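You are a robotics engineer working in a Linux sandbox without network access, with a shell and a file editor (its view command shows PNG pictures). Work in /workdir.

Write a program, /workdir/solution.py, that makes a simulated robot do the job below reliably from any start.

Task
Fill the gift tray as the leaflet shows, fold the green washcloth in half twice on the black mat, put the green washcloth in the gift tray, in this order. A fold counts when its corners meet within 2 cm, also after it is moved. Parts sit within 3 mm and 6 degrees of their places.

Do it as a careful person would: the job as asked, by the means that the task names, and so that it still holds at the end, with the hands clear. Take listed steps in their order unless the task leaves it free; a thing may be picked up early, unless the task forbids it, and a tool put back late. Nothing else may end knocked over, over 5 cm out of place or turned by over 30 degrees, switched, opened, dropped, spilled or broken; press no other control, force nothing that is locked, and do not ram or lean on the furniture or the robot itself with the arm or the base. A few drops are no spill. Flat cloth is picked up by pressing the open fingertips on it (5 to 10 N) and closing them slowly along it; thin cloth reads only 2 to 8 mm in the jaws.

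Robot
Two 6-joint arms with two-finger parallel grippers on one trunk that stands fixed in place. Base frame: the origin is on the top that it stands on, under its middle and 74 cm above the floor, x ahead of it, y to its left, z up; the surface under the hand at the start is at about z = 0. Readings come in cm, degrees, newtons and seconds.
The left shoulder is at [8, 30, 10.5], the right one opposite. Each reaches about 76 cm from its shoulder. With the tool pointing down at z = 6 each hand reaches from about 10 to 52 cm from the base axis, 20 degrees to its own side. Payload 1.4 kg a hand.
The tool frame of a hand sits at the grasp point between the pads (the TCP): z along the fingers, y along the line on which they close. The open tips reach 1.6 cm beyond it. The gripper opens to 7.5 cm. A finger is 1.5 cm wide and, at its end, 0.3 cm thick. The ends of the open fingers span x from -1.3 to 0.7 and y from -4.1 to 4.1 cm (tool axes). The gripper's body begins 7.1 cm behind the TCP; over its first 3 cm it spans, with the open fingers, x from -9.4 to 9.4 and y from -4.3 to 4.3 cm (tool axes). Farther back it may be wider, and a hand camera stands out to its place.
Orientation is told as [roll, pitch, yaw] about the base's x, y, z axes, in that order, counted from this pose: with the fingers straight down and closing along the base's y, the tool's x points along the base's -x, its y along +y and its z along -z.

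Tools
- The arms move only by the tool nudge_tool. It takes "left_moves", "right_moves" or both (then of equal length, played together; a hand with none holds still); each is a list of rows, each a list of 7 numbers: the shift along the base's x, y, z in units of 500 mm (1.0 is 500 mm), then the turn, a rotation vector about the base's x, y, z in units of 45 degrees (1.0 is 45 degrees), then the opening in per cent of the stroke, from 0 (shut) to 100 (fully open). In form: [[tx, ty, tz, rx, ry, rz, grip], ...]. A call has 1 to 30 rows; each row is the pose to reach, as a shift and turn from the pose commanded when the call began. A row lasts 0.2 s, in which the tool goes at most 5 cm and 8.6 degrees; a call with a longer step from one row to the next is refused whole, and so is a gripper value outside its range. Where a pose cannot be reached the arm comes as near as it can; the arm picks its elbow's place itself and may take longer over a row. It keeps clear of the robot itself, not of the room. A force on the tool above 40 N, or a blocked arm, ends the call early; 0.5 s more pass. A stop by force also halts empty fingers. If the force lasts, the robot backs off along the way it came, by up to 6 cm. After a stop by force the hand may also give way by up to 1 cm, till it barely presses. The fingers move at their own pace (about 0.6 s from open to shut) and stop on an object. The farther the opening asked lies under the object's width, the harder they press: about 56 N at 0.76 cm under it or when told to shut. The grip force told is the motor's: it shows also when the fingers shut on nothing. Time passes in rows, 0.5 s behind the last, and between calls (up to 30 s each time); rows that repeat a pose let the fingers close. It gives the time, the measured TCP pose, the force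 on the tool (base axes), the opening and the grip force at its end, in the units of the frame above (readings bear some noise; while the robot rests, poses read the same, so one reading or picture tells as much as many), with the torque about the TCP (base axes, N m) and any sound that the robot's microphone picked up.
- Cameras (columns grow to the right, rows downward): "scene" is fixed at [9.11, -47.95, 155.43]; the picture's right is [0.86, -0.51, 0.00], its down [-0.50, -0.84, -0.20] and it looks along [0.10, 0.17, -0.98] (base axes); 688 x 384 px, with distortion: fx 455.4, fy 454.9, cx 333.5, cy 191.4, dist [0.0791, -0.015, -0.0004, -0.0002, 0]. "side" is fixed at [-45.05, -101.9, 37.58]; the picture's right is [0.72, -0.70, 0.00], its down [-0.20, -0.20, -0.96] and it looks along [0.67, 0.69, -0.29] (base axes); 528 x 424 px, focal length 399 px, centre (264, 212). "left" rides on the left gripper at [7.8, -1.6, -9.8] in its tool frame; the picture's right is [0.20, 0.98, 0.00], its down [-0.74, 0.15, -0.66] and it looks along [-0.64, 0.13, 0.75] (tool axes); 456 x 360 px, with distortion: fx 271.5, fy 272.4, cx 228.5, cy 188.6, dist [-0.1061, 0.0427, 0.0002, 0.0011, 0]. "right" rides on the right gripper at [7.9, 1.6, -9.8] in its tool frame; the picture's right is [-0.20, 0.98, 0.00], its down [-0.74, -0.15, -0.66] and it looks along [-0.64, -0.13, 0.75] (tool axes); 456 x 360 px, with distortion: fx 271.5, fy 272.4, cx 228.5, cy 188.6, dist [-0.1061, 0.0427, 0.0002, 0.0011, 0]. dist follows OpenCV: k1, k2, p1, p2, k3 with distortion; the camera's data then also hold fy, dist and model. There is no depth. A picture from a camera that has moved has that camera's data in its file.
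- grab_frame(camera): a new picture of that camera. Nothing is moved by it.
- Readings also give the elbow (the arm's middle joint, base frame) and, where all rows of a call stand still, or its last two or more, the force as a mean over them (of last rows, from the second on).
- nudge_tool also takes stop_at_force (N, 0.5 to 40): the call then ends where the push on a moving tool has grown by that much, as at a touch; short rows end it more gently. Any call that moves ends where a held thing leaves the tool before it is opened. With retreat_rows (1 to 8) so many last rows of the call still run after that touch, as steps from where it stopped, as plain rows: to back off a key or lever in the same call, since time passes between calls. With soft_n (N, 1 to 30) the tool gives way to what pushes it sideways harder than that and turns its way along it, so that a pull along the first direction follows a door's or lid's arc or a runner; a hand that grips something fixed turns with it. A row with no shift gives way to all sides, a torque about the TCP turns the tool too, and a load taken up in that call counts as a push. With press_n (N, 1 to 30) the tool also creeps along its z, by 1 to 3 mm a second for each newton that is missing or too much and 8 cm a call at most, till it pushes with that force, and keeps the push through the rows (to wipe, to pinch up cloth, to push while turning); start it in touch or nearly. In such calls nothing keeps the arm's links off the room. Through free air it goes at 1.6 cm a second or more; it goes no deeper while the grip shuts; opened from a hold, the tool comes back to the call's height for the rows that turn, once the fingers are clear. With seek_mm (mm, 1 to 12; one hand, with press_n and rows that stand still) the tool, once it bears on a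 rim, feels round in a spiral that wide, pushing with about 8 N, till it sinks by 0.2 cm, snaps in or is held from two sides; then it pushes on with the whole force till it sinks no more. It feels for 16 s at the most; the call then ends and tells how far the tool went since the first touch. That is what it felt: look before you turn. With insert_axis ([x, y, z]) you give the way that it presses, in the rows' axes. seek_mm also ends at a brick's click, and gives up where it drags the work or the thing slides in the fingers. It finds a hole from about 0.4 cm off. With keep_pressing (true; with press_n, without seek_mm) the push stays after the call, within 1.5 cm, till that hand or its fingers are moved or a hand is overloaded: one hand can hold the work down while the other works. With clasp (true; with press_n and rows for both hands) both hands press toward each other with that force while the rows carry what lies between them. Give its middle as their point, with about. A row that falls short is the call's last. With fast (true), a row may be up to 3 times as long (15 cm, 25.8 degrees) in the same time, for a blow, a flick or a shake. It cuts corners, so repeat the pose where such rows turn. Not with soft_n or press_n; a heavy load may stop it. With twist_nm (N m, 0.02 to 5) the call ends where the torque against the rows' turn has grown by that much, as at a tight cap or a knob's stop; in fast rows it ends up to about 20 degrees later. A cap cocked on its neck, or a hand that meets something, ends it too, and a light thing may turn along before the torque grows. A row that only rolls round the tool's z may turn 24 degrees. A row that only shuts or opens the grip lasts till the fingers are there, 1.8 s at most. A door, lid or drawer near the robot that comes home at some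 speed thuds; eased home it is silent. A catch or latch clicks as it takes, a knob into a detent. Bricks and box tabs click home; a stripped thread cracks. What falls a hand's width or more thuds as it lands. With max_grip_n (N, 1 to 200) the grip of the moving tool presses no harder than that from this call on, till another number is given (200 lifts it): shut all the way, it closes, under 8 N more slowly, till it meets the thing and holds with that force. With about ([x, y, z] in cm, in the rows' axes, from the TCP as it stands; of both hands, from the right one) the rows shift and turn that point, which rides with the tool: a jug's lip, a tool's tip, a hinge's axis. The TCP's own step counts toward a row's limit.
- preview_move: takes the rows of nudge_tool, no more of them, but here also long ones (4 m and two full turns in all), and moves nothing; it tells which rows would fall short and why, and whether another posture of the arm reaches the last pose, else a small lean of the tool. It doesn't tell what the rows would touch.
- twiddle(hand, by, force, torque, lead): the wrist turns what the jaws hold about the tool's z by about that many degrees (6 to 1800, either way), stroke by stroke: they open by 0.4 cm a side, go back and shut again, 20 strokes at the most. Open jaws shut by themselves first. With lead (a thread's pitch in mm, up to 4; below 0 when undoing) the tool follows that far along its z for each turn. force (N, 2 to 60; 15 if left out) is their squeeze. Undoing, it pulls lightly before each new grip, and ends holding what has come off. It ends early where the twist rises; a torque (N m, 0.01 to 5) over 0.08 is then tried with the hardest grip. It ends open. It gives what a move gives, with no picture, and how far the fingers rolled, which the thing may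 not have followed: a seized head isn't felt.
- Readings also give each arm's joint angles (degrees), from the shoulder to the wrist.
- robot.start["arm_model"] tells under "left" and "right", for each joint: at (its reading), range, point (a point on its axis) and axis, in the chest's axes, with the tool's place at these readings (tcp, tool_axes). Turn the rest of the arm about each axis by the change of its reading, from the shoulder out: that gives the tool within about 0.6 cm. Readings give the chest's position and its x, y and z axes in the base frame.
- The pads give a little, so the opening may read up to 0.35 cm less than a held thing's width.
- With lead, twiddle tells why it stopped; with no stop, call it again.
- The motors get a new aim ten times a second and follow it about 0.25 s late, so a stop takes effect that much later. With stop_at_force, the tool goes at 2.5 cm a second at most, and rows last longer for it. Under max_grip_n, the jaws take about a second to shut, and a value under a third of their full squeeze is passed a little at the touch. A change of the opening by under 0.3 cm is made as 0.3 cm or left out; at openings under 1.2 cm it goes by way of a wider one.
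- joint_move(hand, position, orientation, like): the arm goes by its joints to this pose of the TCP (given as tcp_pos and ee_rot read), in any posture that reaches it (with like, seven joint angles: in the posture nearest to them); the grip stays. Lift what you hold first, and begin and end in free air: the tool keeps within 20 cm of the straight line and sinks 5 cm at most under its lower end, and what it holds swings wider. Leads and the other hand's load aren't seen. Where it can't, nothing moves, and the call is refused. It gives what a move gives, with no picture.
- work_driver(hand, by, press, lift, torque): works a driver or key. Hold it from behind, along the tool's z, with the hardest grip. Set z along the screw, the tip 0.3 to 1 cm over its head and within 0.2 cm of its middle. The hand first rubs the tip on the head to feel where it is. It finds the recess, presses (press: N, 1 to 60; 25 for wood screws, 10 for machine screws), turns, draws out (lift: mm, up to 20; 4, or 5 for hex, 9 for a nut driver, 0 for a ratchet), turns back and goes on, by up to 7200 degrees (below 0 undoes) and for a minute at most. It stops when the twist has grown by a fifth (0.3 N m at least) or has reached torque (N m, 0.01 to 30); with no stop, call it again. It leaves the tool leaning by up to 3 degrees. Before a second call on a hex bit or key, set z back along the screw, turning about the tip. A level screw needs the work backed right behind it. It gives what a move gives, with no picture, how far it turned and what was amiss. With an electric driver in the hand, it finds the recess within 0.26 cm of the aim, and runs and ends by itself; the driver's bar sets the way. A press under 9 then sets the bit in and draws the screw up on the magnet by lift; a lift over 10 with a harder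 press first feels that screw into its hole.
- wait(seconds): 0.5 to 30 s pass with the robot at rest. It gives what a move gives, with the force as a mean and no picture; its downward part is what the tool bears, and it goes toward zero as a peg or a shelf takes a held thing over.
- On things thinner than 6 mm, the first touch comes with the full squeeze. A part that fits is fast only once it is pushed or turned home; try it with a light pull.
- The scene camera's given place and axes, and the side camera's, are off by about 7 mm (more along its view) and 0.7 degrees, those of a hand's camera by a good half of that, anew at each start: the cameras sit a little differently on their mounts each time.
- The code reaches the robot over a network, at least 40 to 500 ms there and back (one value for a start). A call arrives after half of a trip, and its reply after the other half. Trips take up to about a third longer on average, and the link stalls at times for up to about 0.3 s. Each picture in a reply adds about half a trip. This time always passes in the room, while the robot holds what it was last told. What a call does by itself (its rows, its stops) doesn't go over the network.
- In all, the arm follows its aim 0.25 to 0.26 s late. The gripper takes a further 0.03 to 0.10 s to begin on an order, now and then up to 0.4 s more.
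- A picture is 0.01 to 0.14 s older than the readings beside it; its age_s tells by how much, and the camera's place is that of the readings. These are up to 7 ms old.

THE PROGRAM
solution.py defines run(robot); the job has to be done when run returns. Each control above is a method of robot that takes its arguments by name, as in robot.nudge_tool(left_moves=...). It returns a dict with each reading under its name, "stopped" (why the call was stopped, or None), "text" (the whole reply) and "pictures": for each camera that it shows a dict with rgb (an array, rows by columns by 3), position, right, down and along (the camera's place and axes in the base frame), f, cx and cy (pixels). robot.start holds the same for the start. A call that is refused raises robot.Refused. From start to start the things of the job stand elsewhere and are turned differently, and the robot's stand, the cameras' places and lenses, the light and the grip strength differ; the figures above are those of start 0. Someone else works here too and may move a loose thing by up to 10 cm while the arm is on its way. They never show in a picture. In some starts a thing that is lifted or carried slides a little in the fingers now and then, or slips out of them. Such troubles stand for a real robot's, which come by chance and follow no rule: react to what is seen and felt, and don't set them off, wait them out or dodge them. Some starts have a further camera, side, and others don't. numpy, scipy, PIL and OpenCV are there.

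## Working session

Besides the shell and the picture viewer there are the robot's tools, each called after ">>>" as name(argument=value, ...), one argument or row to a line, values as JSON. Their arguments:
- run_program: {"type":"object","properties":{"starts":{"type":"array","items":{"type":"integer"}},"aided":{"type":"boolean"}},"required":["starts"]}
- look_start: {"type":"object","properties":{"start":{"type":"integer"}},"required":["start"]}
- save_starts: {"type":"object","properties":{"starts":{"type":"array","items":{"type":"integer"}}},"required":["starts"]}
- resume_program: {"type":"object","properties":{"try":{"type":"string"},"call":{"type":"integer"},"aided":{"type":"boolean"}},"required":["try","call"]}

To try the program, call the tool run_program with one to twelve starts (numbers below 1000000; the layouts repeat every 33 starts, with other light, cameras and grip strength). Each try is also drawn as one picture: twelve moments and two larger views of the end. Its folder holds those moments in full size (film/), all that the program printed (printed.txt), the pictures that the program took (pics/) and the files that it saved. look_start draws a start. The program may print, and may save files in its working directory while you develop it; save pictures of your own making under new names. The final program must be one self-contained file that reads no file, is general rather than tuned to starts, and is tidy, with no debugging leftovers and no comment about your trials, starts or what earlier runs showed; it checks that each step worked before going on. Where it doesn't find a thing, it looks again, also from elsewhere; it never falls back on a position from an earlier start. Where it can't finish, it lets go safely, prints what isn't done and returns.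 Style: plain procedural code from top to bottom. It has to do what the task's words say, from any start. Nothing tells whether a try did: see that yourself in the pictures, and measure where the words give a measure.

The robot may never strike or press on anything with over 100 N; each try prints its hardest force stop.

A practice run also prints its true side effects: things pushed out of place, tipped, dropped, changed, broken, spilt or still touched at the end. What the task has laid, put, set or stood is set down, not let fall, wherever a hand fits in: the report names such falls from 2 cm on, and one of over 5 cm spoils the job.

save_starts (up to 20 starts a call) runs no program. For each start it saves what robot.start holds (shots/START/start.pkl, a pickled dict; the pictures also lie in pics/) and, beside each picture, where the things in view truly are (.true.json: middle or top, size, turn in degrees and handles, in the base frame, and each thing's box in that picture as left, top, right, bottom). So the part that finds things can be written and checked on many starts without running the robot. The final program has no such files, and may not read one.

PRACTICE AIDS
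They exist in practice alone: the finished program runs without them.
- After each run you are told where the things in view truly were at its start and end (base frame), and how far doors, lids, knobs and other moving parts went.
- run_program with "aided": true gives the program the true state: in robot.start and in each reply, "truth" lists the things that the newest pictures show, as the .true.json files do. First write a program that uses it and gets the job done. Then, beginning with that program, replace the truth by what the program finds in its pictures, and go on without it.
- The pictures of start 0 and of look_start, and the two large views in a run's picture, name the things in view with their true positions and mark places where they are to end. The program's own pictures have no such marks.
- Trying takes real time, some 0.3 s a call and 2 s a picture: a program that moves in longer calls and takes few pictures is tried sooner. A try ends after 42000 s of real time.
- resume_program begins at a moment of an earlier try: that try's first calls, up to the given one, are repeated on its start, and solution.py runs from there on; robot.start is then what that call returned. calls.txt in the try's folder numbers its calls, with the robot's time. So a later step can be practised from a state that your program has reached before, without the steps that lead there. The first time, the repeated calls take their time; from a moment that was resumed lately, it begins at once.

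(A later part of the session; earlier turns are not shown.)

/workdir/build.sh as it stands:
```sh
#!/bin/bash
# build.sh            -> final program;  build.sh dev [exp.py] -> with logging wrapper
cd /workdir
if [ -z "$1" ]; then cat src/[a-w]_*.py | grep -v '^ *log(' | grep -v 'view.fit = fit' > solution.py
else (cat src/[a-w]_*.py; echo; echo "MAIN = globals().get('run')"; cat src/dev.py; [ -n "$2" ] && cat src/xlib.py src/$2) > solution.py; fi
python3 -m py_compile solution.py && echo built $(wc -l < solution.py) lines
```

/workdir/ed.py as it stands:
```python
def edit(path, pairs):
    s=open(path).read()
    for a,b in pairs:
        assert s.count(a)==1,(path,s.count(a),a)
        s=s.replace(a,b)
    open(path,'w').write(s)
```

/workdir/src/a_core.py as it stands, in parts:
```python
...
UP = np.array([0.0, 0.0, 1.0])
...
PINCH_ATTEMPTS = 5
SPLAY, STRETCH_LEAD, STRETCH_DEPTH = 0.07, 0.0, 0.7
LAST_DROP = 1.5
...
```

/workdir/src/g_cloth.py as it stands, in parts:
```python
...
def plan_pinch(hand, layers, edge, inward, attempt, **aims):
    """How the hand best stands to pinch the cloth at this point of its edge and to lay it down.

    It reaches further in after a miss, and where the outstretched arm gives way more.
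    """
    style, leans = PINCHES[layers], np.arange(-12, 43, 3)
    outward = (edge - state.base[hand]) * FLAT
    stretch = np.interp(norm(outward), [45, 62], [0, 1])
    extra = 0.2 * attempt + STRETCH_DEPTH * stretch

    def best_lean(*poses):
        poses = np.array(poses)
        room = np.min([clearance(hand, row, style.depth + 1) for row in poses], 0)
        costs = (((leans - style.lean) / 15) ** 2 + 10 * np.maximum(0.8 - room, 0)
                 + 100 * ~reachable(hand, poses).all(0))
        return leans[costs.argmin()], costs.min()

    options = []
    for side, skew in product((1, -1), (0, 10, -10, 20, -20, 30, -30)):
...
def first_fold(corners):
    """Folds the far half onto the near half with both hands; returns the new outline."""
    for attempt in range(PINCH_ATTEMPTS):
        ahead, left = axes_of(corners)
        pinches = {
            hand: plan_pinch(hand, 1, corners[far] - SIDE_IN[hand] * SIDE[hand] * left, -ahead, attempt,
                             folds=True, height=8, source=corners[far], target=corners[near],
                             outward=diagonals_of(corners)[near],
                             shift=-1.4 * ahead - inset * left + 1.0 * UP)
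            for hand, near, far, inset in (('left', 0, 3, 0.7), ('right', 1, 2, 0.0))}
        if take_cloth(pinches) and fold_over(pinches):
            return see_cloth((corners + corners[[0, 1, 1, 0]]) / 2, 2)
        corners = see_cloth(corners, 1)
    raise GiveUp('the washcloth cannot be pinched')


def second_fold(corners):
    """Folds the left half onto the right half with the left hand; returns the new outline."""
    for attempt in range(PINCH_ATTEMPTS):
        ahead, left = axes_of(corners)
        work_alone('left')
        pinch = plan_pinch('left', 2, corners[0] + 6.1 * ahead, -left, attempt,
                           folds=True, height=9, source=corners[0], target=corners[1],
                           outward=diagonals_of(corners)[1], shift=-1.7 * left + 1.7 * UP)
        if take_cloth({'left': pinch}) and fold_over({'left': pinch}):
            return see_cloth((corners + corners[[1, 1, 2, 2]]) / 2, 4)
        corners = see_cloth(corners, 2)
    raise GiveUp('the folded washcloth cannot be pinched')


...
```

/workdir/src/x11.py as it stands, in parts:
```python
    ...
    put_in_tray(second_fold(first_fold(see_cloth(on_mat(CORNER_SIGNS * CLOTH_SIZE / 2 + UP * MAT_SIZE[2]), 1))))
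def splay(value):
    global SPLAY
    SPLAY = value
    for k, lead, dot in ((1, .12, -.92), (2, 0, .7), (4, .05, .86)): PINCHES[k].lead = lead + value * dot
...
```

```bash
cd /workdir && python3 sm.py 019 c; echo; python3 sm.py 022 c; echo; python3 sm.py 023 c; cat sm4.py
```

```text
45 g0.36/0.36 F1(-0.1 -0.7|-0.1 -0.2) g0.78 [0.4 -0.2|-0.3 -0.2|0.0 -1.2]=1.2 g1.11 [0.0 0.1|-0.5 -0.1|0.2 -0.7]=0.9 PRINT Done: the tray is filled and the folded washcloth lies in it.
59 g0.46/0.56 F1(0.0 -0.8|-0.1 -0.1) g0.79 [0.2 0.1|-0.3 -0.1|0.0 -0.9]=1.0 g1.16 [-0.5 0.5|-0.5 0.0|0.2 -0.9]=1.6 PRINT Done: the tray is filled and the folded washcloth lies in it.
62 g0.32/0.34 F1(-0.2 -0.7|0.0 -0.2) g0.77 [0.2 0.1|-0.3 -0.3|-0.5 -0.8]=1.1 g1.12 [-0.6 0.2|-0.6 -0.2|-0.5 -0.7]=0.9 PRINT Done: the tray is filled and the folded washcloth lies in it.
66 g0.53/0.36 F1(-0.1 -0.9|-0.2 -0.1) g0.59 [0.2 0.0|-0.4 -0.2|-0.3 -0.8]=0.9 g1.12 [-0.5 0.1|-0.6 -0.3|-0.3 -0.7]=0.8 PRINT Done: the tray is filled and the folded washcloth lies in it.
67 g0.35/0.53 F1(0.1 -0.7|-0.1 -0.3) g0.88 [0.3 -0.2|-0.3 -0.2|0.0 -1.3]=1.3 g1.08 [-0.4 0.6|-0.6 0.1|0.0 -0.9]=1.6 PRINT Done: the tray is filled and the folded washcloth lies in it.
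68 g0.33/0.36 F1(-0.1 -0.9|0.1 -0.2) g0.81 [0.2 0.0|-0.1 -0.3|-0.2 -0.9]=1.0 g1.14 [-0.4 -0.3|-0.3 -0.7|-0.2 -1.0]=1.0 PRINT Done: the tray is filled and the folded washcloth lies in it.
70 g0.35/0.35 F1(-0.2 -0.9|-0.1 0.0) g0.81 [0.0 0.3|-0.3 0.0|-0.4 -0.8]=1.2 g1.13 [-0.8 0.5|-0.6 0.1|-0.3 -0.8]=1.4 PRINT Done: the tray is filled and the folded washcloth lies in it.
71 g0.51/0.36 F1(-0.2 -1.0|-0.2 0.0) g0.74 [0.1 0.1|-0.4 0.0|-0.2 -1.1]=1.2 g1.12 [-0.7 0.6|-0.5 0.3|-0.1 -0.7]=1.4 PRINT Done: the tray is filled and the folded washcloth lies in it.
72 g0.52/0.53 F1(0.0 -0.9|-0.2 -0.2) g0.71 [0.0 0.0|-0.5 -0.2|-0.2 -1.0]=1.0 g1.12 [-0.6 0.2|-0.6 0.0|-0.1 -0.7]=1.0 PRINT Done: the tray is filled and the folded washcloth lies in it.
73 g0.34/0.54 F1(-0.1 -1.0|0.0 -0.5) g0.62 [0.7 -0.5|-0.3 -0.5|0.1 -1.1]=1.1 g1.12 [0.4 -0.5|0.0 -0.9|0.4 -1.2]=1.3 PRINT Done: the tray is filled and the folded washcloth lies in it.
74 g0.34/0.36 F1(-0.2 -1.0|-0.1 -0.2) g0.78 [0.0 -0.1|-0.3 -0.2|-0.2 -1.0]=1.0 g1.12 [-0.7 0.3|-0.6 0.1|-0.2 -0.6]=1.0 PRINT Done: the tray is filled and the folded washcloth lies in it.
75 g0.35/0.37 F1(-0.2 -0.8|0.0 -0.2) g0.81 [0.2 0.0|-0.3 -0.3|-0.1 -0.9]=0.9 g1.14 [-0.5 -0.1|-0.5 -0.6|-0.2 -0.8]=0.8 PRINT Done: the tray is filled and the folded washcloth lies in it.

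79 g0.52/0.26 g0.75/0.58 F1(-0.2 -0.8|-0.6 0.6) g0.84 [0.1 0.4|-0.7 0.4|-0.2 -0.6]=1.1 g1.13 [-0.5 0.2|-0.7 0.2|-0.2 -0.5]=0.9 PRINT Done: the tray is filled and the folded washcloth lies in it.
85 g0.5/0.62 F1(-0.7 -1.6|-0.7 0.1) g0.88 [0.0 0.1|-0.6 0.0|-1.1 -0.6]=1.3 g1.1 [-1.0 -0.3|-1.1 -0.3|-1.4 -0.6]=1.5 PRINT Done: the tray is filled and the folded washcloth lies in it.
90 g0.4/0.6 F1(-0.3 -1.4|0.9 0.6) g0.75 [0.9 0.8|0.4 0.5|0.1 -0.4]=1.4 g1.18 [0.4 0.0|0.1 0.3|0.2 -0.8]=1.1 PRINT Done: the tray is filled and the folded washcloth lies in it.
112 g0.35/0.7 F1(-0.6 -1.5|0.1 0.3) g0.55 F1(-1.2 -1.3|0.2 0.1) g0.88 [0.5 -0.1|0.1 -0.3|-0.4 -0.6]=1.0 g1.1 [-0.6 -0.7|-0.1 -0.8|-0.7 -1.0]=1.2 PRINT Done: the tray is filled and the folded washcloth lies in it.
118 g0.36/0.76 F1(-0.1 -1.0|-2.9 0.4) g0.81 [-2.4 0.2|-2.9 0.2|-2.8 -0.6]=2.9 g1.06 [-3.4 -0.7|-3.4 -0.5|-3.2 -1.4]=3.5 PRINT Done: the tray is filled and the folded washcloth lies in it.
123 g0.36/0.26 g0.38/0.58 F1(0.4 -0.9|0.2 0.4) g0.84 [0.4 -0.1|0.0 0.2|0.2 -0.7]=0.9 g1.2 [0.0 -0.6|-0.1 0.1|0.3 -0.9]=1.1 PRINT Done: the tray is filled and the folded washcloth lies in it.
145 g0.57/0.66 F1(-0.4 -1.1|-0.6 0.3) g0.84 [-0.5 0.4|-0.7 0.0|-1.0 -0.2]=1.0 g1.12 [-1.6 -0.5|-1.3 -0.7|-1.3 -1.0]=1.7 PRINT Done: the tray is filled and the folded washcloth lies in it.
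151 g0.37/0.61 F1(-0.3 -1.6|0.0 0.5) g0.77 [-0.2 1.3|0.3 -0.4|-0.3 0.4]=1.8 g1.06 [-0.8 1.4|0.3 -0.9|-0.6 0.2]=2.5 PRINT Done: the tray is filled and the folded washcloth lies in it.
156 g0.38/0.26 g0.75/0.7 F1(0.0 -0.8|-0.3 0.1) g0.7 [0.4 -0.2|-0.4 -0.2|-0.1 -1.0]=1.0 g1.13 [-0.5 -0.5|-0.9 -0.5|-0.4 -1.0]=1.1 PRINT Done: the tray is filled and the folded washcloth lies in it.
178 g0.52/0.7 F1(-0.4 -1.4|-0.4 0.0) g0.84 [0.0 0.1|-0.4 -0.6|-0.4 -0.8]=1.0 g1.07 [-1.5 -1.5|-1.4 -1.4|-1.4 -1.8]=2.3 PRINT Done: the tray is filled and the folded washcloth lies in it.
184 g0.35/0.46 F1(-0.4 -1.3|-0.7 0.0) g0.6 [-0.2 -0.2|-0.7 0.1|-0.5 -1.4]=1.5 g1.23 [-1.2 -0.8|-1.1 -0.1|-0.9 -1.4]=1.7 PRINT Done: the tray is filled and the folded washcloth lies in it.
189 g0.38/0.35 F1(0.1 -0.9|0.4 0.4) g0.82 [0.2 0.8|0.2 0.4|0.0 -0.5]=1.3 g1.18 [0.1 0.4|0.0 0.4|0.0 -0.8]=1.2 PRINT Done: the tray is filled and the folded washcloth lies in it.

79 0.07 0.2 0.35 g0.58/0.61 F1(-0.6 -1.2|-0.6 0.1) g0.75 [-1.4 0.4|-0.6 -0.2|-1.1 -0.6]=1.5 g1.01 [-2.7 -1.2|-1.7 -0.6|-2.4 -1.2]=3.0
85 0.07 0.2 0.35 g0.55/0.63 F1(-0.7 -1.1|-0.8 0.0) g0.69 [-0.1 0.6|-0.9 -0.1|-1.1 -0.8]=1.7 g1.09 [-1.0 0.3|-1.2 -0.7|-1.4 -1.2]=1.8
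90 0.07 0.2 0.35 g0.38/0.78 F1(0.1 -1.2|0.4 0.9) g0.8 [0.5 -0.1|0.2 0.5|-0.1 -0.2]=0.8 g1.2 [-0.5 -0.1|-0.1 0.4|-0.3 -0.5]=0.9
112 0.14 0.2 0.35 g0.64/0.33 F1(0.1 -1.0|0.4 0.5) g0.85 [-0.1 1.7|0.1 0.4|-0.5 0.1]=1.7 g1.16 [-1.0 0.8|-0.1 -0.3|-0.6 -0.6]=1.5
118 0.14 0.2 0.35 g0.59/0.59 F1(-0.6 -1.2|-0.5 0.2) g0.81 [-0.5 0.3|-0.6 0.0|-1.2 -0.3]=1.2 g1.12 [-1.6 -0.5|-1.0 -0.7|-1.5 -1.0]=1.8
123 0.14 0.2 0.35 g0.55/0.26 g0.38/0.55 F1(-0.1 -0.9|0.1 -0.1) g0.84 [0.4 -0.4|0.1 -0.2|0.1 -1.2]=1.2 g1.22 [-0.4 -0.4|-0.3 -0.3|-0.1 -1.2]=1.2
145 0.07 0.12 0.7 g0.35/0.4 F1(-1.0 -1.5|-0.6 -0.5) g0.75 [0.4 0.3|-0.5 -0.6|-1.0 -1.1]=2.0 g0.97 [-0.8 -0.6|-1.0 -1.1|-1.5 -2.1]=2.6
151 0.07 0.12 0.7 g0.53/0.64 F1(0.1 -1.4|2.1 2.4) g0.82 [0.9 0.4|1.5 2.2|0.1 0.7]=2.7 g1.41 [0.0 1.0|1.5 2.2|-0.3 0.9]=2.7
156 0.07 0.12 0.7 g0.35/0.35 F1(0.1 -1.1|0.7 0.8) g0.84 [-0.1 0.4|0.5 0.6|-0.4 -0.3]=1.3 g1.19 [-0.7 0.1|0.4 0.4|-0.3 -0.6]=1.2
178 0.14 0.12 0.7 g0.52/0.67 F1(0.3 -1.1|1.7 0.5) g0.75 [0.0 1.1|1.3 0.2|-0.3 0.2]=1.6 g1.16 [-1.1 0.6|1.1 0.2|-0.3 0.1]=2.2
184 0.14 0.12 0.7 g0.57/0.65 F1(0.0 -1.1|-0.5 -0.2) g0.82 [0.4 -0.3|-0.6 -0.3|-0.2 -1.7]=1.7 g1.09 [-0.6 0.0|-1.1 -0.3|-0.4 -1.5]=1.6
189 0.14 0.12 0.7 g0.6/0.35 F1(0.2 -1.1|0.6 0.7) g0.85 [0.1 0.2|0.4 0.5|-0.1 -0.6]=1.2 g1.15 [-0.7 0.2|0.1 0.4|-0.1 -0.7]=1.1
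# sm4.py RUNS: one line per transfer
import sys,re,glob,numpy as np
f=lambda a:' '.join('%4.1f'%x for x in np.ravel(a))
nums=lambda l:[float(x) for x in re.findall(r'-?\d+\.?\d*',l)]
for r in sys.argv[1:]:
  for d in sorted(glob.glob('runs/%s_*'%r),key=lambda d:int(d.split('start')[1].split('_')[0])):
    seen=[];p=None;o=None;t=None;var='';n=0
    for l in open(d+'/out.txt'):
        if l.startswith('VARIANT'): var=l[8:].strip()
        if l.startswith('SEEN 4') and 'TRUE' in l: seen.append(np.array(eval(l.split('TRUE')[1].split('f1')[0])))
        if seen and l.startswith('pinched'): p=nums(l); n+=1
        if seen and l.startswith('touch'): t=nums(l)
        if seen and l.startswith('hover'): o=l.split('open')[1].split()[0]; h=l.split()[1][0]; sure=l.split()[5][0]
    if len(seen)<2: continue
    a,b=[(c[[2,3,0]]-c[1])[:,:2] for c in (seen[0],seen[-1])]
    sp=lambda c:np.linalg.norm(c[:,None,:2]-c[:,:2],axis=2).max()
    print(r,'%4s'%d.split('start')[1],h,sure,o,'t',f(t),'p',f(p[:3]),'g%.2f'%p[3],'| before',f(a),'| change',f(b-a),'| %.1f %.1f'%(sp(seen[0]),sp(seen[-1])),var, '' if n==1 else 'n=%d'%n)
```

```bash
cd /workdir && cat > /tmp/e.py <<'EOF'
from ed import edit
edit('src/a_core.py', [("SPLAY, STRETCH_LEAD, STRETCH_DEPTH = 0.07, 0.0, 0.7", "SPLAY, STRETCH_LEAD, STRETCH_DEPTH, STRETCH_SHIFT = 0.07, 0.12, 0.3, 0.85")])
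edit('src/g_cloth.py', [
 ("shift=-1.4 * ahead - inset * left + 1.0 * UP)", "shift=-0.4 * ahead - inset * left + 1.0 * UP)"),
 ("shift=-1.7 * left + 1.7 * UP)", "shift=0.7 * left + 1.7 * UP)"),
 ("    extra = 0.2 * attempt + STRETCH_DEPTH * stretch\n", "    extra = 0.2 * attempt + STRETCH_DEPTH * stretch\n    aims['shift'] += STRETCH_SHIFT * stretch * inward\n"),
])
s=open('src/x11.py').read()
s=s[:s.index('def splay')]+"MAIN = cloth_only\n"
open('src/x11.py','w').write(s)
EOF
PYTHONPATH=. python3 /tmp/e.py && ./build.sh dev x11.py && tail -12 solution.py
```

```text
built 2153 lines
    d = np.linalg.norm(c[:, None] - c, axis=2)
    log('CLOTH', tag, c.tolist(), 'top', t['top_z'], 'open', t.get('lies_open'), 'f1 %.1f %.1f all %.1f' % (d[0, 3], d[1, 2], d.max()), 'outline', np.array(t['corners'])[:, :2].tolist())
    return mine(c)
def cloth_only(robot):
    start_up(robot)
    find_tray_and_mat(); study_tray()
    state.parts[:] = []
    for kind in ('glass',) + CANDLES:
        for t in true('votive glass' if kind == 'glass' else kind + ' votive candle'):
            state.parts.append(SimpleNamespace(kind=kind, foot=np.r_[t['centre'][:2], 0], axis=UP, loose=True, blur=0))
    put_in_tray(second_fold(first_fold(see_cloth(on_mat(CORNER_SIGNS * CLOTH_SIZE / 2 + UP * MAT_SIZE[2]), 1))))
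MAIN = cloth_only
```

>>> run_program(
  starts=[112,79,145,118,151,123,156,45,59,66,73,74],
  aided=true,
)

```text
start 112: the program ran to its end; ended at 151 s after 93 calls; force stops 0; side effects: none; picture: runs/025_start112/film.png
truly, at the start (base frame, cm): votive glass middle [11.4, -13.8, 1.8], turned 115.0 degrees; pink votive candle middle [21.2, -30.0, 3.4], turned 126.0 degrees; votive glass middle [27.4, -20.6, 1.8], turned 86.0 degrees; cream votive candle middle [40.4, -20.9, 3.4], turned -73.0 degrees; votive glass middle [54.9, -22.4, 1.8], turned 16.0 degrees; purple votive candle middle [33.2, -41.9, 3.4], turned 178.0 degrees; votive glass middle [31.2, -30.9, 1.8], turned 52.0 degrees; blue votive candle middle [22.0, -37.7, 3.4], turned 178.0 degrees; green washcloth middle [29.9, 31.4, 0.6], its own corners [[14.9, 45.6, 0.6], [15.6, 17.5, 0.6], [44.0, 17.7, 0.6], [43.3, 45.8, 0.6]], 100% lying open; black mat top [29.8, 31.5, 0.3], turned -90.0 degrees; gift tray top [28.8, 1.6, 0.6], turned -90.0 degrees; leaflet middle [56.3, 6.6, 13.3], turned -91.0 degrees; gift tray middle [28.8, -2.0, 1.4], turned -90.0 degrees; waxed wick middle [72.0, -30.7, 6.5], turned 90.0 degrees; waxed wick middle [72.0, -25.9, 6.5], turned 90.0 degrees; waxed wick middle [72.0, -35.5, 6.5], turned 90.0 degrees
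truly, at the end (base frame, cm): votive glass middle [11.4, -13.8, 1.8], turned 115.0 degrees; pink votive candle middle [21.2, -30.0, 3.4], turned 126.0 degrees; votive glass middle [27.4, -20.6, 1.8], turned 86.0 degrees; cream votive candle middle [40.4, -20.9, 3.4], turned -73.0 degrees; votive glass middle [54.9, -22.4, 1.8], turned 16.0 degrees; purple votive candle middle [33.2, -41.9, 3.4], turned 178.0 degrees; votive glass middle [31.2, -30.9, 1.8], turned 52.0 degrees; blue votive candle middle [22.0, -37.7, 3.4], turned 178.0 degrees; green washcloth middle [29.2, 3.4, 2.0], its own corners [[24.1, -3.9, 3.4], [24.1, -3.9, 0.9], [23.7, -4.7, 1.3], [24.3, -4.4, 2.2]], 26% lying open; black mat top [29.8, 31.5, 0.3], turned -90.0 degrees; gift tray top [28.8, 1.6, 0.6], turned -90.0 degrees; gift tray middle [28.8, -2.0, 1.4], turned -90.0 degrees; leaflet middle [56.3, 6.6, 13.3], turned -91.0 degrees; candle lid middle [72.8, -9.0, 8.2], turned 110.0 degrees; waxed wick middle [72.0, -25.9, 6.5], turned 90.0 degrees

start 79: the program ran to its end; ended at 140 s after 92 calls; force stops 0; side effects: none; picture: runs/025_start79/film.png
truly, at the start (base frame, cm): votive glass middle [11.4, -13.8, 1.8], turned 115.0 degrees; pink votive candle middle [21.2, -30.0, 3.4], turned 126.0 degrees; votive glass middle [27.4, -20.6, 1.8], turned 86.0 degrees; cream votive candle middle [40.4, -20.9, 3.4], turned -73.0 degrees; votive glass middle [54.9, -22.4, 1.8], turned 16.0 degrees; purple votive candle middle [33.2, -41.9, 3.4], turned 178.0 degrees; votive glass middle [31.2, -30.9, 1.8], turned 52.0 degrees; blue votive candle middle [22.0, -37.7, 3.4], turned 178.0 degrees; green washcloth middle [29.9, 31.4, 0.6], its own corners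 [[14.9, 45.6, 0.6], [15.6, 17.5, 0.6], [44.0, 17.7, 0.6], [43.3, 45.8, 0.6]], 100% lying open; black mat top [29.8, 31.5, 0.3], turned -90.0 degrees; gift tray top [28.8, 1.6, 0.6], turned -90.0 degrees; leaflet middle [56.3, 6.6, 13.3], turned -91.0 degrees; gift tray middle [28.8, -2.0, 1.4], turned -90.0 degrees; waxed wick middle [72.0, -30.7, 6.5], turned 90.0 degrees; waxed wick middle [72.0, -25.9, 6.5], turned 90.0 degrees; waxed wick middle [72.0, -35.5, 6.5], turned 90.0 degrees
truly, at the end (base frame, cm): votive glass middle [11.4, -13.8, 1.8], turned 115.0 degrees; pink votive candle middle [21.2, -30.0, 3.4], turned 126.0 degrees; votive glass middle [27.4, -20.6, 1.8], turned 86.0 degrees; cream votive candle middle [40.4, -20.9, 3.4], turned -73.0 degrees; votive glass middle [54.9, -22.4, 1.8], turned 16.0 degrees; purple votive candle middle [33.2, -41.9, 3.4], turned 178.0 degrees; votive glass middle [31.2, -30.9, 1.8], turned 52.0 degrees; blue votive candle middle [22.0, -37.7, 3.4], turned 178.0 degrees; green washcloth middle [29.1, 2.9, 2.0], its own corners [[23.6, -4.1, 3.4], [24.3, -4.9, 0.9], [23.9, -5.0, 1.7], [24.1, -5.1, 2.3]], 27% lying open; black mat top [29.8, 31.5, 0.3], turned -90.0 degrees; gift tray top [28.8, 1.6, 0.6], turned -90.0 degrees; gift tray middle [28.8, -2.0, 1.4], turned -90.0 degrees; leaflet middle [56.3, 6.6, 13.3], turned -91.0 degrees; waxed wick middle [72.0, -25.9, 6.5], turned 90.0 degrees

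start 145: the program ran to its end; ended at 136 s after 92 calls; force stops 0; side effects: none; picture: runs/025_start145/film.png
truly, at the start (base frame, cm): votive glass middle [11.4, -13.8, 1.8], turned 115.0 degrees; pink votive candle middle [21.2, -30.0, 3.4], turned 126.0 degrees; votive glass middle [27.4, -20.6, 1.8], turned 86.0 degrees; cream votive candle middle [40.4, -20.9, 3.4], turned -73.0 degrees; votive glass middle [54.9, -22.4, 1.8], turned 16.0 degrees; purple votive candle middle [33.2, -41.9, 3.4], turned 178.0 degrees; votive glass middle [31.2, -30.9, 1.8], turned 52.0 degrees; blue votive candle middle [22.0, -37.7, 3.4], turned 178.0 degrees; green washcloth middle [29.9, 31.4, 0.6], its own corners [[14.9, 45.6, 0.6], [15.6, 17.5, 0.6], [44.0, 17.7, 0.6], [43.3, 45.8, 0.6]], 100% lying open; black mat top [29.8, 31.5, 0.3], turned -90.0 degrees; gift tray top [28.8, 1.6, 0.6], turned -90.0 degrees; leaflet middle [56.3, 6.6, 13.3], turned -91.0 degrees; gift tray middle [28.8, -2.0, 1.4], turned -90.0 degrees; waxed wick middle [72.0, -30.7, 6.5], turned 90.0 degrees; waxed wick middle [72.0, -25.9, 6.5], turned 90.0 degrees; waxed wick middle [72.0, -35.5, 6.5], turned 90.0 degrees
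truly, at the end (base frame, cm): votive glass middle [11.4, -13.8, 1.8], turned 115.0 degrees; pink votive candle middle [21.2, -30.0, 3.4], turned 126.0 degrees; votive glass middle [27.4, -20.6, 1.8], turned 86.0 degrees; cream votive candle middle [40.4, -20.9, 3.4], turned -73.0 degrees; votive glass middle [54.9, -22.4, 1.8], turned 16.0 degrees; purple votive candle middle [33.2, -41.9, 3.4], turned 178.0 degrees; votive glass middle [31.2, -30.9, 1.8], turned 52.0 degrees; blue votive candle middle [22.0, -37.7, 3.4], turned 178.0 degrees; green washcloth middle [29.3, 3.8, 2.0], its own corners [[23.8, -3.2, 3.3], [24.1, -4.0, 0.9], [23.6, -3.9, 1.8], [24.1, -3.3, 2.4]], 26% lying open; black mat top [29.8, 31.5, 0.3], turned -90.0 degrees; gift tray top [28.8, 1.6, 0.6], turned -90.0 degrees; gift tray middle [28.8, -2.0, 1.4], turned -90.0 degrees; leaflet middle [56.3, 6.6, 13.3], turned -91.0 degrees; candle lid middle [72.8, -9.0, 8.2], turned 110.0 degrees; finished candle middle [72.8, -9.0, 4.3], turned 110.0 degrees; waxed wick middle [72.0, -25.9, 6.5], turned 90.0 degrees

start 118: the program ran to its end; ended at 195 s after 109 calls; force stops 0; side effects: none; picture: runs/025_start118/film.png
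truly, at the start (base frame, cm): votive glass middle [35.7, -24.2, 1.8], turned 9.0 degrees; pink votive candle middle [19.0, -39.6, 3.4], turned 53.0 degrees; votive glass middle [44.7, -40.7, 1.8], turned -91.0 degrees; cream votive candle middle [49.3, -26.6, 3.4], turned 111.0 degrees; votive glass middle [24.9, -22.3, 1.8], turned 18.0 degrees; purple votive candle middle [16.7, -24.6, 3.4], turned 151.0 degrees; votive glass middle [11.7, -13.1, 1.8], turned 172.0 degrees; blue votive candle middle [-4.0, -13.9, 3.4], turned -118.0 degrees; green washcloth middle [29.9, 31.4, 0.6], its own corners [[14.9, 45.6, 0.6], [15.6, 17.5, 0.6], [44.0, 17.7, 0.6], [43.3, 45.8, 0.6]], 100% lying open; black mat top [29.8, 31.5, 0.3], turned -90.0 degrees; gift tray top [28.8, 1.6, 0.6], turned -90.0 degrees; gift tray middle [28.8, -2.0, 1.4], turned -90.0 degrees; leaflet middle [56.7, 5.0, 13.3], turned -90.0 degrees; waxed wick middle [72.0, -30.7, 6.5], turned 90.0 degrees; waxed wick middle [72.0, -25.9, 6.5], turned 90.0 degrees; waxed wick middle [72.0, -35.5, 6.5], turned 90.0 degrees
truly, at the end (base frame, cm): votive glass middle [35.7, -24.2, 1.8], turned 9.0 degrees; pink votive candle middle [19.0, -39.6, 3.4], turned 53.0 degrees; votive glass middle [44.7, -40.7, 1.8], turned -91.0 degrees; cream votive candle middle [49.3, -26.6, 3.4], turned 111.0 degrees; votive glass middle [24.9, -22.3, 1.8], turned 18.0 degrees; purple votive candle middle [16.7, -24.6, 3.4], turned 151.0 degrees; votive glass middle [11.7, -13.1, 1.8], turned 172.0 degrees; blue votive candle middle [-4.0, -13.9, 3.4], turned -118.0 degrees; green washcloth middle [29.7, 3.4, 2.0], its own corners [[23.9, -3.3, 3.3], [24.1, -4.3, 0.9], [24.3, -4.2, 1.8], [24.4, -3.3, 2.5]],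 26% lying open; black mat top [29.8, 31.5, 0.3], turned -90.0 degrees; gift tray top [28.6, 0.3, 0.6], turned -91.0 degrees; gift tray middle [28.5, -3.3, 1.4], turned -91.0 degrees; jar lid middle [12.2, -58.8, 8.4], turned -150.0 degrees; leaflet middle [56.7, 5.0, 13.3], turned -90.0 degrees; probe thermometer middle [9.4, -50.0, 0.9], turned 0.0 degrees; candle jar middle [12.2, -58.8, 4.5], turned -150.0 degrees
EXC m_mat(find_corner(guesses[k], outward, layers, hand))
                        ~~~~~~~~~~~^^^^^^^^^^^^^^^^^^^^^^^^^^^^^^^^^^^
  File "solution.py", line 1712, in find_corner
    raise GiveUp('a corner of the washcloth is not to be seen')
<run_path>.GiveUp: a corner of the washcloth is not to be seen

start 151: the program ran to its end; ended at 142 s after 91 calls; force stops 0; side effects: none; picture: runs/025_start151/film.png
truly, at the start (base frame, cm): votive glass middle [35.7, -24.2, 1.8], turned 9.0 degrees; pink votive candle middle [19.0, -39.6, 3.4], turned 53.0 degrees; votive glass middle [44.7, -40.7, 1.8], turned -91.0 degrees; cream votive candle middle [49.3, -26.6, 3.4], turned 111.0 degrees; votive glass middle [24.9, -22.3, 1.8], turned 18.0 degrees; purple votive candle middle [16.7, -24.6, 3.4], turned 151.0 degrees; votive glass middle [11.7, -13.1, 1.8], turned 172.0 degrees; blue votive candle middle [-4.0, -13.9, 3.4], turned -118.0 degrees; green washcloth middle [29.9, 31.4, 0.6], its own corners [[14.9, 45.6, 0.6], [15.6, 17.5, 0.6], [44.0, 17.7, 0.6], [43.3, 45.8, 0.6]], 100% lying open; black mat top [29.8, 31.5, 0.3], turned -90.0 degrees; gift tray top [28.8, 1.6, 0.6], turned -90.0 degrees; gift tray middle [28.8, -2.0, 1.4], turned -90.0 degrees; leaflet middle [56.7, 5.0, 13.3], turned -90.0 degrees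; waxed wick middle [72.0, -30.7, 6.5], turned 90.0 degrees; waxed wick middle [72.0, -25.9, 6.5], turned 90.0 degrees; waxed wick middle [72.0, -35.5, 6.5], turned 90.0 degrees
truly, at the end (base frame, cm): votive glass middle [35.7, -24.2, 1.8], turned 9.0 degrees; pink votive candle middle [19.0, -39.6, 3.4], turned 53.0 degrees; votive glass middle [44.7, -40.7, 1.8], turned -91.0 degrees; cream votive candle middle [49.3, -26.6, 3.4], turned 111.0 degrees; votive glass middle [24.9, -22.3, 1.8], turned 18.0 degrees; purple votive candle middle [16.7, -24.6, 3.4], turned 151.0 degrees; votive glass middle [11.7, -13.1, 1.8], turned 172.0 degrees; blue votive candle middle [-4.0, -13.9, 3.4], turned -118.0 degrees; green washcloth middle [28.9, 3.1, 2.0], its own corners [[24.2, -3.7, 3.4], [24.3, -4.8, 0.9], [23.8, -5.2, 1.5], [24.9, -4.9, 2.4]], 26% lying open; black mat top [29.8, 31.5, 0.3], turned -90.0 degrees; gift tray top [28.8, 1.6, 0.6], turned -90.0 degrees; gift tray middle [28.8, -2.0, 1.4], turned -90.0 degrees; leaflet middle [56.7, 5.0, 13.3], turned -90.0 degrees; waxed wick middle [72.0, -25.9, 6.5], turned 90.0 degrees

start 123: the program ran to its end; ended at 143 s after 92 calls; force stops 0; side effects: none; picture: runs/025_start123/film.png
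truly, at the start (base frame, cm): votive glass middle [41.0, -30.2, 1.8], turned -65.0 degrees; pink votive candle middle [24.4, -38.7, 3.4], turned -125.0 degrees; votive glass middle [58.9, -28.3, 1.8], turned 29.0 degrees; cream votive candle middle [9.3, -12.8, 3.4], turned 41.0 degrees; votive glass middle [33.8, -42.2, 1.8], turned 137.0 degrees; purple votive candle middle [50.1, -20.2, 3.4], turned 82.0 degrees; votive glass middle [41.8, -22.2, 1.8], turned 89.0 degrees; blue votive candle middle [26.7, -23.9, 3.4], turned -41.0 degrees; green washcloth middle [30.2, 30.5, 0.6], its own corners [[15.0, 44.4, 0.6], [16.2, 16.3, 0.6], [44.5, 17.1, 0.6], [43.4, 45.2, 0.6]], 100% lying open; black mat top [29.8, 31.5, 0.3], turned -90.0 degrees; gift tray top [28.8, 1.6, 0.6], turned -90.0 degrees; gift tray middle [28.8, -2.0, 1.4], turned -90.0 degrees; leaflet middle [56.7, 5.0, 13.3], turned -90.0 degrees; waxed wick middle [72.0, -30.7, 6.5], turned 90.0 degrees; waxed wick middle [72.0, -25.9, 6.5], turned 90.0 degrees; waxed wick middle [72.0, -35.5, 6.5], turned 90.0 degrees
truly, at the end (base frame, cm): votive glass middle [41.0, -30.2, 1.8], turned -65.0 degrees; pink votive candle middle [24.4, -38.7, 3.4], turned -125.0 degrees; votive glass middle [58.9, -28.3, 1.8], turned 29.0 degrees; cream votive candle middle [9.3, -12.8, 3.4], turned 41.0 degrees; votive glass middle [33.8, -42.2, 1.8], turned 137.0 degrees; purple votive candle middle [50.1, -20.2, 3.4], turned 82.0 degrees; votive glass middle [41.8, -22.2, 1.8], turned 89.0 degrees; blue votive candle middle [26.7, -23.9, 3.4], turned -41.0 degrees; green washcloth middle [29.0, 3.4, 2.0], its own corners [[23.7, -2.5, 4.3], [24.4, -4.4, 0.9], [23.6, -4.5, 1.5], [24.0, -4.4, 2.2]], 26%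 lying open; black mat top [29.8, 31.5, 0.3], turned -90.0 degrees; gift tray top [28.8, 1.6, 0.6], turned -90.0 degrees; gift tray middle [28.8, -2.0, 1.4], turned -90.0 degrees; leaflet middle [56.7, 5.0, 13.3], turned -90.0 degrees; candle lid middle [72.8, -9.0, 8.2], turned 110.0 degrees; waxed wick middle [72.0, -25.9, 6.5], turned 90.0 degrees

start 156: the program ran to its end; ended at 137 s after 89 calls; force stops 0; side effects: none; picture: runs/025_start156/film.png
truly, at the start (base frame, cm): votive glass middle [41.0, -30.2, 1.8], turned -65.0 degrees; pink votive candle middle [24.4, -38.7, 3.4], turned -125.0 degrees; votive glass middle [58.9, -28.3, 1.8], turned 29.0 degrees; cream votive candle middle [9.3, -12.8, 3.4], turned 41.0 degrees; votive glass middle [33.8, -42.2, 1.8], turned 137.0 degrees; purple votive candle middle [50.1, -20.2, 3.4], turned 82.0 degrees; votive glass middle [41.8, -22.2, 1.8], turned 89.0 degrees; blue votive candle middle [26.7, -23.9, 3.4], turned -41.0 degrees; green washcloth middle [30.2, 30.5, 0.6], its own corners [[15.0, 44.4, 0.6], [16.2, 16.3, 0.6], [44.5, 17.1, 0.6], [43.4, 45.2, 0.6]], 100% lying open; black mat top [29.8, 31.5, 0.3], turned -90.0 degrees; gift tray top [28.8, 1.6, 0.6], turned -90.0 degrees; gift tray middle [28.8, -2.0, 1.4], turned -90.0 degrees; leaflet middle [56.7, 5.0, 13.3], turned -90.0 degrees; waxed wick middle [72.0, -30.7, 6.5], turned 90.0 degrees; waxed wick middle [72.0, -25.9, 6.5], turned 90.0 degrees; waxed wick middle [72.0, -35.5, 6.5], turned 90.0 degrees
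truly, at the end (base frame, cm): votive glass middle [41.0, -30.2, 1.8], turned -65.0 degrees; pink votive candle middle [24.4, -38.7, 3.4], turned -125.0 degrees; votive glass middle [58.9, -28.3, 1.8], turned 29.0 degrees; cream votive candle middle [9.3, -12.8, 3.4], turned 41.0 degrees; votive glass middle [33.8, -42.2, 1.8], turned 137.0 degrees; purple votive candle middle [50.1, -20.2, 3.4], turned 82.0 degrees; votive glass middle [41.8, -22.2, 1.8], turned 89.0 degrees; blue votive candle middle [26.7, -23.9, 3.4], turned -41.0 degrees; green washcloth middle [29.0, 3.6, 2.1], its own corners [[23.9, -3.1, 3.3], [24.2, -3.7, 0.9], [23.8, -4.5, 1.2], [24.6, -4.6, 2.3]], 25% lying open; black mat top [29.8, 31.5, 0.3], turned -90.0 degrees; gift tray top [28.8, 1.6, 0.6], turned -90.0 degrees; gift tray middle [28.8, -2.0, 1.4], turned -90.0 degrees; leaflet middle [56.7, 5.0, 13.3], turned -90.0 degrees; candle lid middle [72.8, -9.0, 8.2], turned 110.0 degrees; finished candle middle [72.8, -9.0, 4.3], turned 110.0 degrees; waxed wick middle [72.0, -25.9, 6.5], turned 90.0 degrees

start 45: the program ran to its end; ended at 146 s after 87 calls; force stops 0; side effects: none; picture: runs/025_start45/film.png
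truly, at the start (base frame, cm): votive glass middle [33.2, -68.7, 1.8], turned 73.0 degrees; pink votive candle middle [35.1, -57.0, 3.4], turned 92.0 degrees; votive glass middle [9.2, -55.7, 1.8], turned -161.0 degrees; cream votive candle middle [10.8, -66.2, 3.4], turned -68.0 degrees; votive glass middle [52.0, -59.1, 1.8], turned -170.0 degrees; purple votive candle middle [57.1, -51.0, 3.4], turned -74.0 degrees; votive glass middle [43.8, -52.1, 1.8], turned 131.0 degrees; blue votive candle middle [18.9, -55.1, 3.4], turned 35.0 degrees; green washcloth middle [29.9, 1.4, 0.6], its own corners [[14.9, 15.6, 0.6], [15.6, -12.5, 0.6], [44.0, -12.3, 0.6], [43.3, 15.8, 0.6]], 100% lying open; black mat top [29.8, 1.5, 0.3], turned -90.0 degrees; gift tray top [28.8, -28.4, 0.6], turned -90.0 degrees; probe thermometer middle [9.4, -80.0, 0.9], turned 0.0 degrees; jar lid middle [12.2, -88.8, 8.4], turned -150.0 degrees; candle jar middle [12.2, -88.8, 4.5], turned -150.0 degrees; copper tray middle [9.5, -89.5, 0.7], turned -88.0 degrees; plastic beaker middle [4.9, -90.0, 3.5], turned -58.0 degrees
truly, at the end (base frame, cm): votive glass middle [33.2, -68.7, 1.8], turned 73.0 degrees; pink votive candle middle [35.1, -57.0, 3.4], turned 92.0 degrees; votive glass middle [9.2, -55.7, 1.8], turned -161.0 degrees; cream votive candle middle [10.8, -66.2, 3.4], turned -68.0 degrees; votive glass middle [52.0, -59.1, 1.8], turned -170.0 degrees; purple votive candle middle [57.1, -51.0, 3.4], turned -74.0 degrees; votive glass middle [43.8, -52.1, 1.8], turned 131.0 degrees; blue votive candle middle [18.9, -55.1, 3.4], turned 35.0 degrees; green washcloth middle [28.9, -27.1, 2.0], its own corners [[23.7, -33.9, 3.4], [24.0, -35.0, 0.9], [24.0, -35.4, 1.3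], [24.5, -35.1, 2.3]], 26% lying open; black mat top [29.8, 1.5, 0.3], turned -90.0 degrees; gift tray top [28.8, -28.4, 0.6], turned -90.0 degrees; gift tray middle [28.8, -32.0, 1.4], turned -90.0 degrees; leaflet middle [56.7, -25.0, 13.3], turned -90.0 degrees; candle lid middle [72.8, -39.0, 8.2], turned 110.0 degrees; finished candle middle [72.8, -39.0, 4.3], turned 110.0 degrees

start 59: the program ran to its end; ended at 172 s after 88 calls; force stops 0; side effects: none; picture: runs/025_start59/film.png
truly, at the start (base frame, cm): votive glass middle [18.8, -70.1, 1.8], turned 124.0 degrees; pink votive candle middle [29.4, -50.7, 3.4], turned 114.0 degrees; votive glass middle [32.4, -67.8, 1.8], turned -7.0 degrees; cream votive candle middle [23.3, -59.5, 3.4], turned 79.0 degrees; votive glass middle [6.4, -47.1, 1.8], turned 127.0 degrees; purple votive candle middle [34.6, -58.3, 3.4], turned 111.0 degrees; votive glass middle [42.0, -50.8, 1.8], turned 74.0 degrees; blue votive candle middle [49.9, -60.8, 3.4], turned 43.0 degrees; green washcloth middle [29.9, 1.4, 0.6], its own corners [[14.9, 15.6, 0.6], [15.6, -12.5, 0.6], [44.0, -12.3, 0.6], [43.3, 15.8, 0.6]], 100% lying open; black mat top [29.8, 1.5, 0.3], turned -90.0 degrees; gift tray top [28.8, -28.4, 0.6], turned -90.0 degrees; unit button middle [0.8, -79.5, 1.8], slid to -0.0 (shut 0.0, open 0.1); probe thermometer middle [9.4, -80.0, 0.9], turned 0.0 degrees; power button middle [-0.2, -80.0, 1.8], slid to -0.0 (shut 0.0, open 0.1); hold button middle [0.8, -80.5, 1.8], slid to -0.0 (shut 0.0, open 0.1); jar lid middle [12.2, -88.8, 8.4], turned -150.0 degrees
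truly, at the end (base frame, cm): votive glass middle [18.8, -70.1, 1.8], turned 124.0 degrees; pink votive candle middle [29.4, -50.7, 3.4], turned 114.0 degrees; votive glass middle [32.4, -67.8, 1.8], turned -7.0 degrees; cream votive candle middle [23.3, -59.5, 3.4], turned 79.0 degrees; votive glass middle [6.4, -47.1, 1.8], turned 127.0 degrees; purple votive candle middle [34.6, -58.3, 3.4], turned 111.0 degrees; votive glass middle [42.0, -50.8, 1.8], turned 74.0 degrees; blue votive candle middle [49.9, -60.8, 3.4], turned 43.0 degrees; green washcloth middle [29.0, -27.4, 2.0], its own corners [[23.4, -34.1, 3.3], [24.0, -34.9, 0.9], [24.4, -35.5, 1.2], [24.1, -35.6, 2.2]], 27% lying open; black mat top [29.8, 1.5, 0.3], turned -90.0 degrees; gift tray top [28.8, -28.4, 0.6], turned -90.0 degrees; gift tray middle [28.8, -32.0, 1.4], turned -90.0 degrees; leaflet middle [56.7, -25.0, 13.3], turned -90.0 degrees; candle lid middle [72.8, -39.0, 8.2], turned 110.0 degrees
truly, parts that move: unit button slides from 0 (shut) to 1 (open) mm: -0 at the start, -0 to -0 on the way, -0 at the end; power button slides from 0 (shut) to 1 (open) mm: -0 at the start, -0 to -0 on the way, -0 at the end; hold button slides from 0 (shut) to 1 (open) mm: -0 at the start, -0 to -0 on the way, -0 at the end

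start 66: the program ran to its end; ended at 152 s after 87 calls; force stops 0; side effects: none; picture: runs/025_start66/film.png
truly, at the start (base frame, cm): votive glass middle [7.7, -47.7, 1.8], turned 134.0 degrees; pink votive candle middle [33.8, -69.8, 3.4], turned -14.0 degrees; votive glass middle [26.7, -51.7, 1.8], turned -12.0 degrees; cream votive candle middle [0.6, -60.6, 3.4], turned -79.0 degrees; votive glass middle [47.1, -71.1, 1.8], turned 94.0 degrees; purple votive candle middle [42.2, -52.3, 3.4], turned -54.0 degrees; votive glass middle [55.6, -55.0, 1.8], turned 164.0 degrees; blue votive candle middle [17.2, -70.5, 3.4], turned 107.0 degrees; green washcloth middle [29.9, 1.4, 0.6], its own corners [[14.9, 15.6, 0.6], [15.6, -12.5, 0.6], [44.0, -12.3, 0.6], [43.3, 15.8, 0.6]], 100% lying open; black mat top [29.8, 1.5, 0.3], turned -90.0 degrees; gift tray top [28.8, -28.4, 0.6], turned -90.0 degrees; probe thermometer middle [9.4, -80.0, 0.9], turned 0.0 degrees; jar lid middle [12.2, -88.8, 8.4], turned -150.0 degrees; candle jar middle [12.2, -88.8, 4.5], turned -150.0 degrees; gift tray middle [28.8, -32.0, 1.4], turned -90.0 degrees; copper tray middle [9.5, -89.5, 0.7], turned -88.0 degrees
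truly, at the end (base frame, cm): votive glass middle [7.7, -47.7, 1.8], turned 134.0 degrees; pink votive candle middle [33.8, -69.8, 3.4], turned -14.0 degrees; votive glass middle [26.7, -51.7, 1.8], turned -12.0 degrees; cream votive candle middle [0.6, -60.6, 3.4], turned -79.0 degrees; votive glass middle [47.1, -71.1, 1.8], turned 94.0 degrees; purple votive candle middle [42.2, -52.3, 3.4], turned -54.0 degrees; votive glass middle [55.6, -55.0, 1.8], turned 164.0 degrees; blue votive candle middle [17.2, -70.5, 3.4], turned 107.0 degrees; green washcloth middle [28.7, -27.1, 2.0], its own corners [[23.5, -33.7, 3.2], [23.8, -34.8, 0.9], [23.9, -35.4, 1.3], [24.4, -35.2, 2.3]], 26% lying open; black mat top [29.8, 1.5, 0.3], turned -90.0 degrees; gift tray top [28.8, -28.4, 0.6], turned -90.0 degrees; gift tray middle [28.8, -32.0, 1.4], turned -90.0 degrees; leaflet middle [56.3, -24.7, 13.3], turned -91.0 degrees; candle lid middle [72.8, -39.0, 8.2], turned 110.0 degrees; finished candle middle [72.8, -39.0, 4.3], turned 110.0 degrees

start 73: the program ran to its end; ended at 148 s after 88 calls; force stops 0; side effects: none; picture: runs/025_start73/film.png
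truly, at the start (base frame, cm): votive glass middle [7.6, -49.4, 1.8], turned 15.0 degrees; pink votive candle middle [24.3, -59.5, 3.4], turned -118.0 degrees; votive glass middle [12.1, -61.0, 1.8], turned 4.0 degrees; cream votive candle middle [12.7, -69.1, 3.4], turned -143.0 degrees; votive glass middle [36.8, -55.9, 1.8], turned 22.0 degrees; purple votive candle middle [45.4, -64.7, 3.4], turned 74.0 degrees; votive glass middle [44.8, -55.3, 1.8], turned 179.0 degrees; blue votive candle middle [32.1, -69.5, 3.4], turned -28.0 degrees; green washcloth middle [29.9, 1.4, 0.6], its own corners [[14.9, 15.6, 0.6], [15.6, -12.5, 0.6], [44.0, -12.3, 0.6], [43.3, 15.8, 0.6]], 100% lying open; black mat top [29.8, 1.5, 0.3], turned -90.0 degrees; gift tray top [28.8, -28.4, 0.6], turned -90.0 degrees; probe thermometer middle [9.4, -80.0, 0.9], turned 0.0 degrees; jar lid middle [12.2, -88.8, 8.4], turned -150.0 degrees; candle jar middle [12.2, -88.8, 4.5], turned -150.0 degrees; copper tray middle [9.5, -89.5, 0.7], turned -88.0 degrees; plastic beaker middle [4.9, -90.0, 3.5], turned -58.0 degrees
truly, at the end (base frame, cm): votive glass middle [7.6, -49.4, 1.8], turned 15.0 degrees; pink votive candle middle [24.3, -59.5, 3.4], turned -118.0 degrees; votive glass middle [12.1, -61.0, 1.8], turned 4.0 degrees; cream votive candle middle [12.7, -69.1, 3.4], turned -143.0 degrees; votive glass middle [36.8, -55.9, 1.8], turned 22.0 degrees; purple votive candle middle [45.4, -64.7, 3.4], turned 74.0 degrees; votive glass middle [44.8, -55.3, 1.8], turned 179.0 degrees; blue votive candle middle [32.1, -69.5, 3.4], turned -28.0 degrees; green washcloth middle [28.8, -27.1, 2.0], its own corners [[23.9, -34.3, 3.4], [24.0, -34.9, 0.9], [24.0, -35.6, 1.3],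 [24.5, -35.3, 2.2]], 26% lying open; black mat top [29.8, 1.5, 0.3], turned -90.0 degrees; gift tray top [28.8, -28.4, 0.6], turned -90.0 degrees; gift tray middle [28.8, -32.0, 1.4], turned -90.0 degrees; leaflet middle [56.7, -25.0, 13.3], turned -90.0 degrees; finished candle middle [72.8, -39.0, 4.3], turned 110.0 degrees

start 74: the program ran to its end; ended at 141 s after 88 calls; force stops 0; side effects: none; picture: runs/025_start74/film.png
truly, at the start (base frame, cm): votive glass middle [23.3, -69.3, 1.8], turned -24.0 degrees; pink votive candle middle [9.8, -55.6, 3.4], turned 87.0 degrees; votive glass middle [25.9, -51.5, 1.8], turned 64.0 degrees; cream votive candle middle [0.4, -43.3, 3.4], turned 121.0 degrees; votive glass middle [1.1, -61.5, 1.8], turned 84.0 degrees; purple votive candle middle [34.1, -51.8, 3.4], turned 17.0 degrees; votive glass middle [48.1, -71.1, 1.8], turned 167.0 degrees; blue votive candle middle [41.9, -56.6, 3.4], turned -45.0 degrees; green washcloth middle [29.9, 1.4, 0.6], its own corners [[14.9, 15.6, 0.6], [15.6, -12.5, 0.6], [44.0, -12.3, 0.6], [43.3, 15.8, 0.6]], 100% lying open; black mat top [29.8, 1.5, 0.3], turned -90.0 degrees; gift tray top [28.8, -28.4, 0.6], turned -90.0 degrees; probe thermometer middle [9.4, -80.0, 0.9], turned 0.0 degrees; jar lid middle [12.2, -88.8, 8.4], turned -150.0 degrees; candle jar middle [12.2, -88.8, 4.5], turned -150.0 degrees; gift tray middle [28.8, -32.0, 1.4], turned -90.0 degrees; copper tray middle [9.5, -89.5, 0.7], turned -88.0 degrees
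truly, at the end (base frame, cm): votive glass middle [23.3, -69.3, 1.8], turned -24.0 degrees; pink votive candle middle [9.8, -55.6, 3.4], turned 87.0 degrees; votive glass middle [25.9, -51.5, 1.8], turned 64.0 degrees; cream votive candle middle [0.4, -43.3, 3.4], turned 121.0 degrees; votive glass middle [1.1, -61.5, 1.8], turned 84.0 degrees; purple votive candle middle [34.1, -51.8, 3.4], turned 17.0 degrees; votive glass middle [48.1, -71.1, 1.8], turned 167.0 degrees; blue votive candle middle [41.9, -56.6, 3.4], turned -45.0 degrees; green washcloth middle [28.8, -27.0, 2.0], its own corners [[23.5, -33.3, 3.4], [23.9, -34.6, 0.9], [23.8, -35.3, 1.3], [24.3, -35.0, 2.3]], 26% lying open; black mat top [29.8, 1.5, 0.3], turned -90.0 degrees; gift tray top [28.8, -28.4, 0.6], turned -90.0 degrees; gift tray middle [28.8, -32.0, 1.4], turned -90.0 degrees; leaflet middle [56.7, -25.0, 13.3], turned -90.0 degrees; candle lid middle [72.8, -39.0, 8.2], turned 110.0 degrees; finished candle middle [72.8, -39.0, 4.3], turned 110.0 degrees
```

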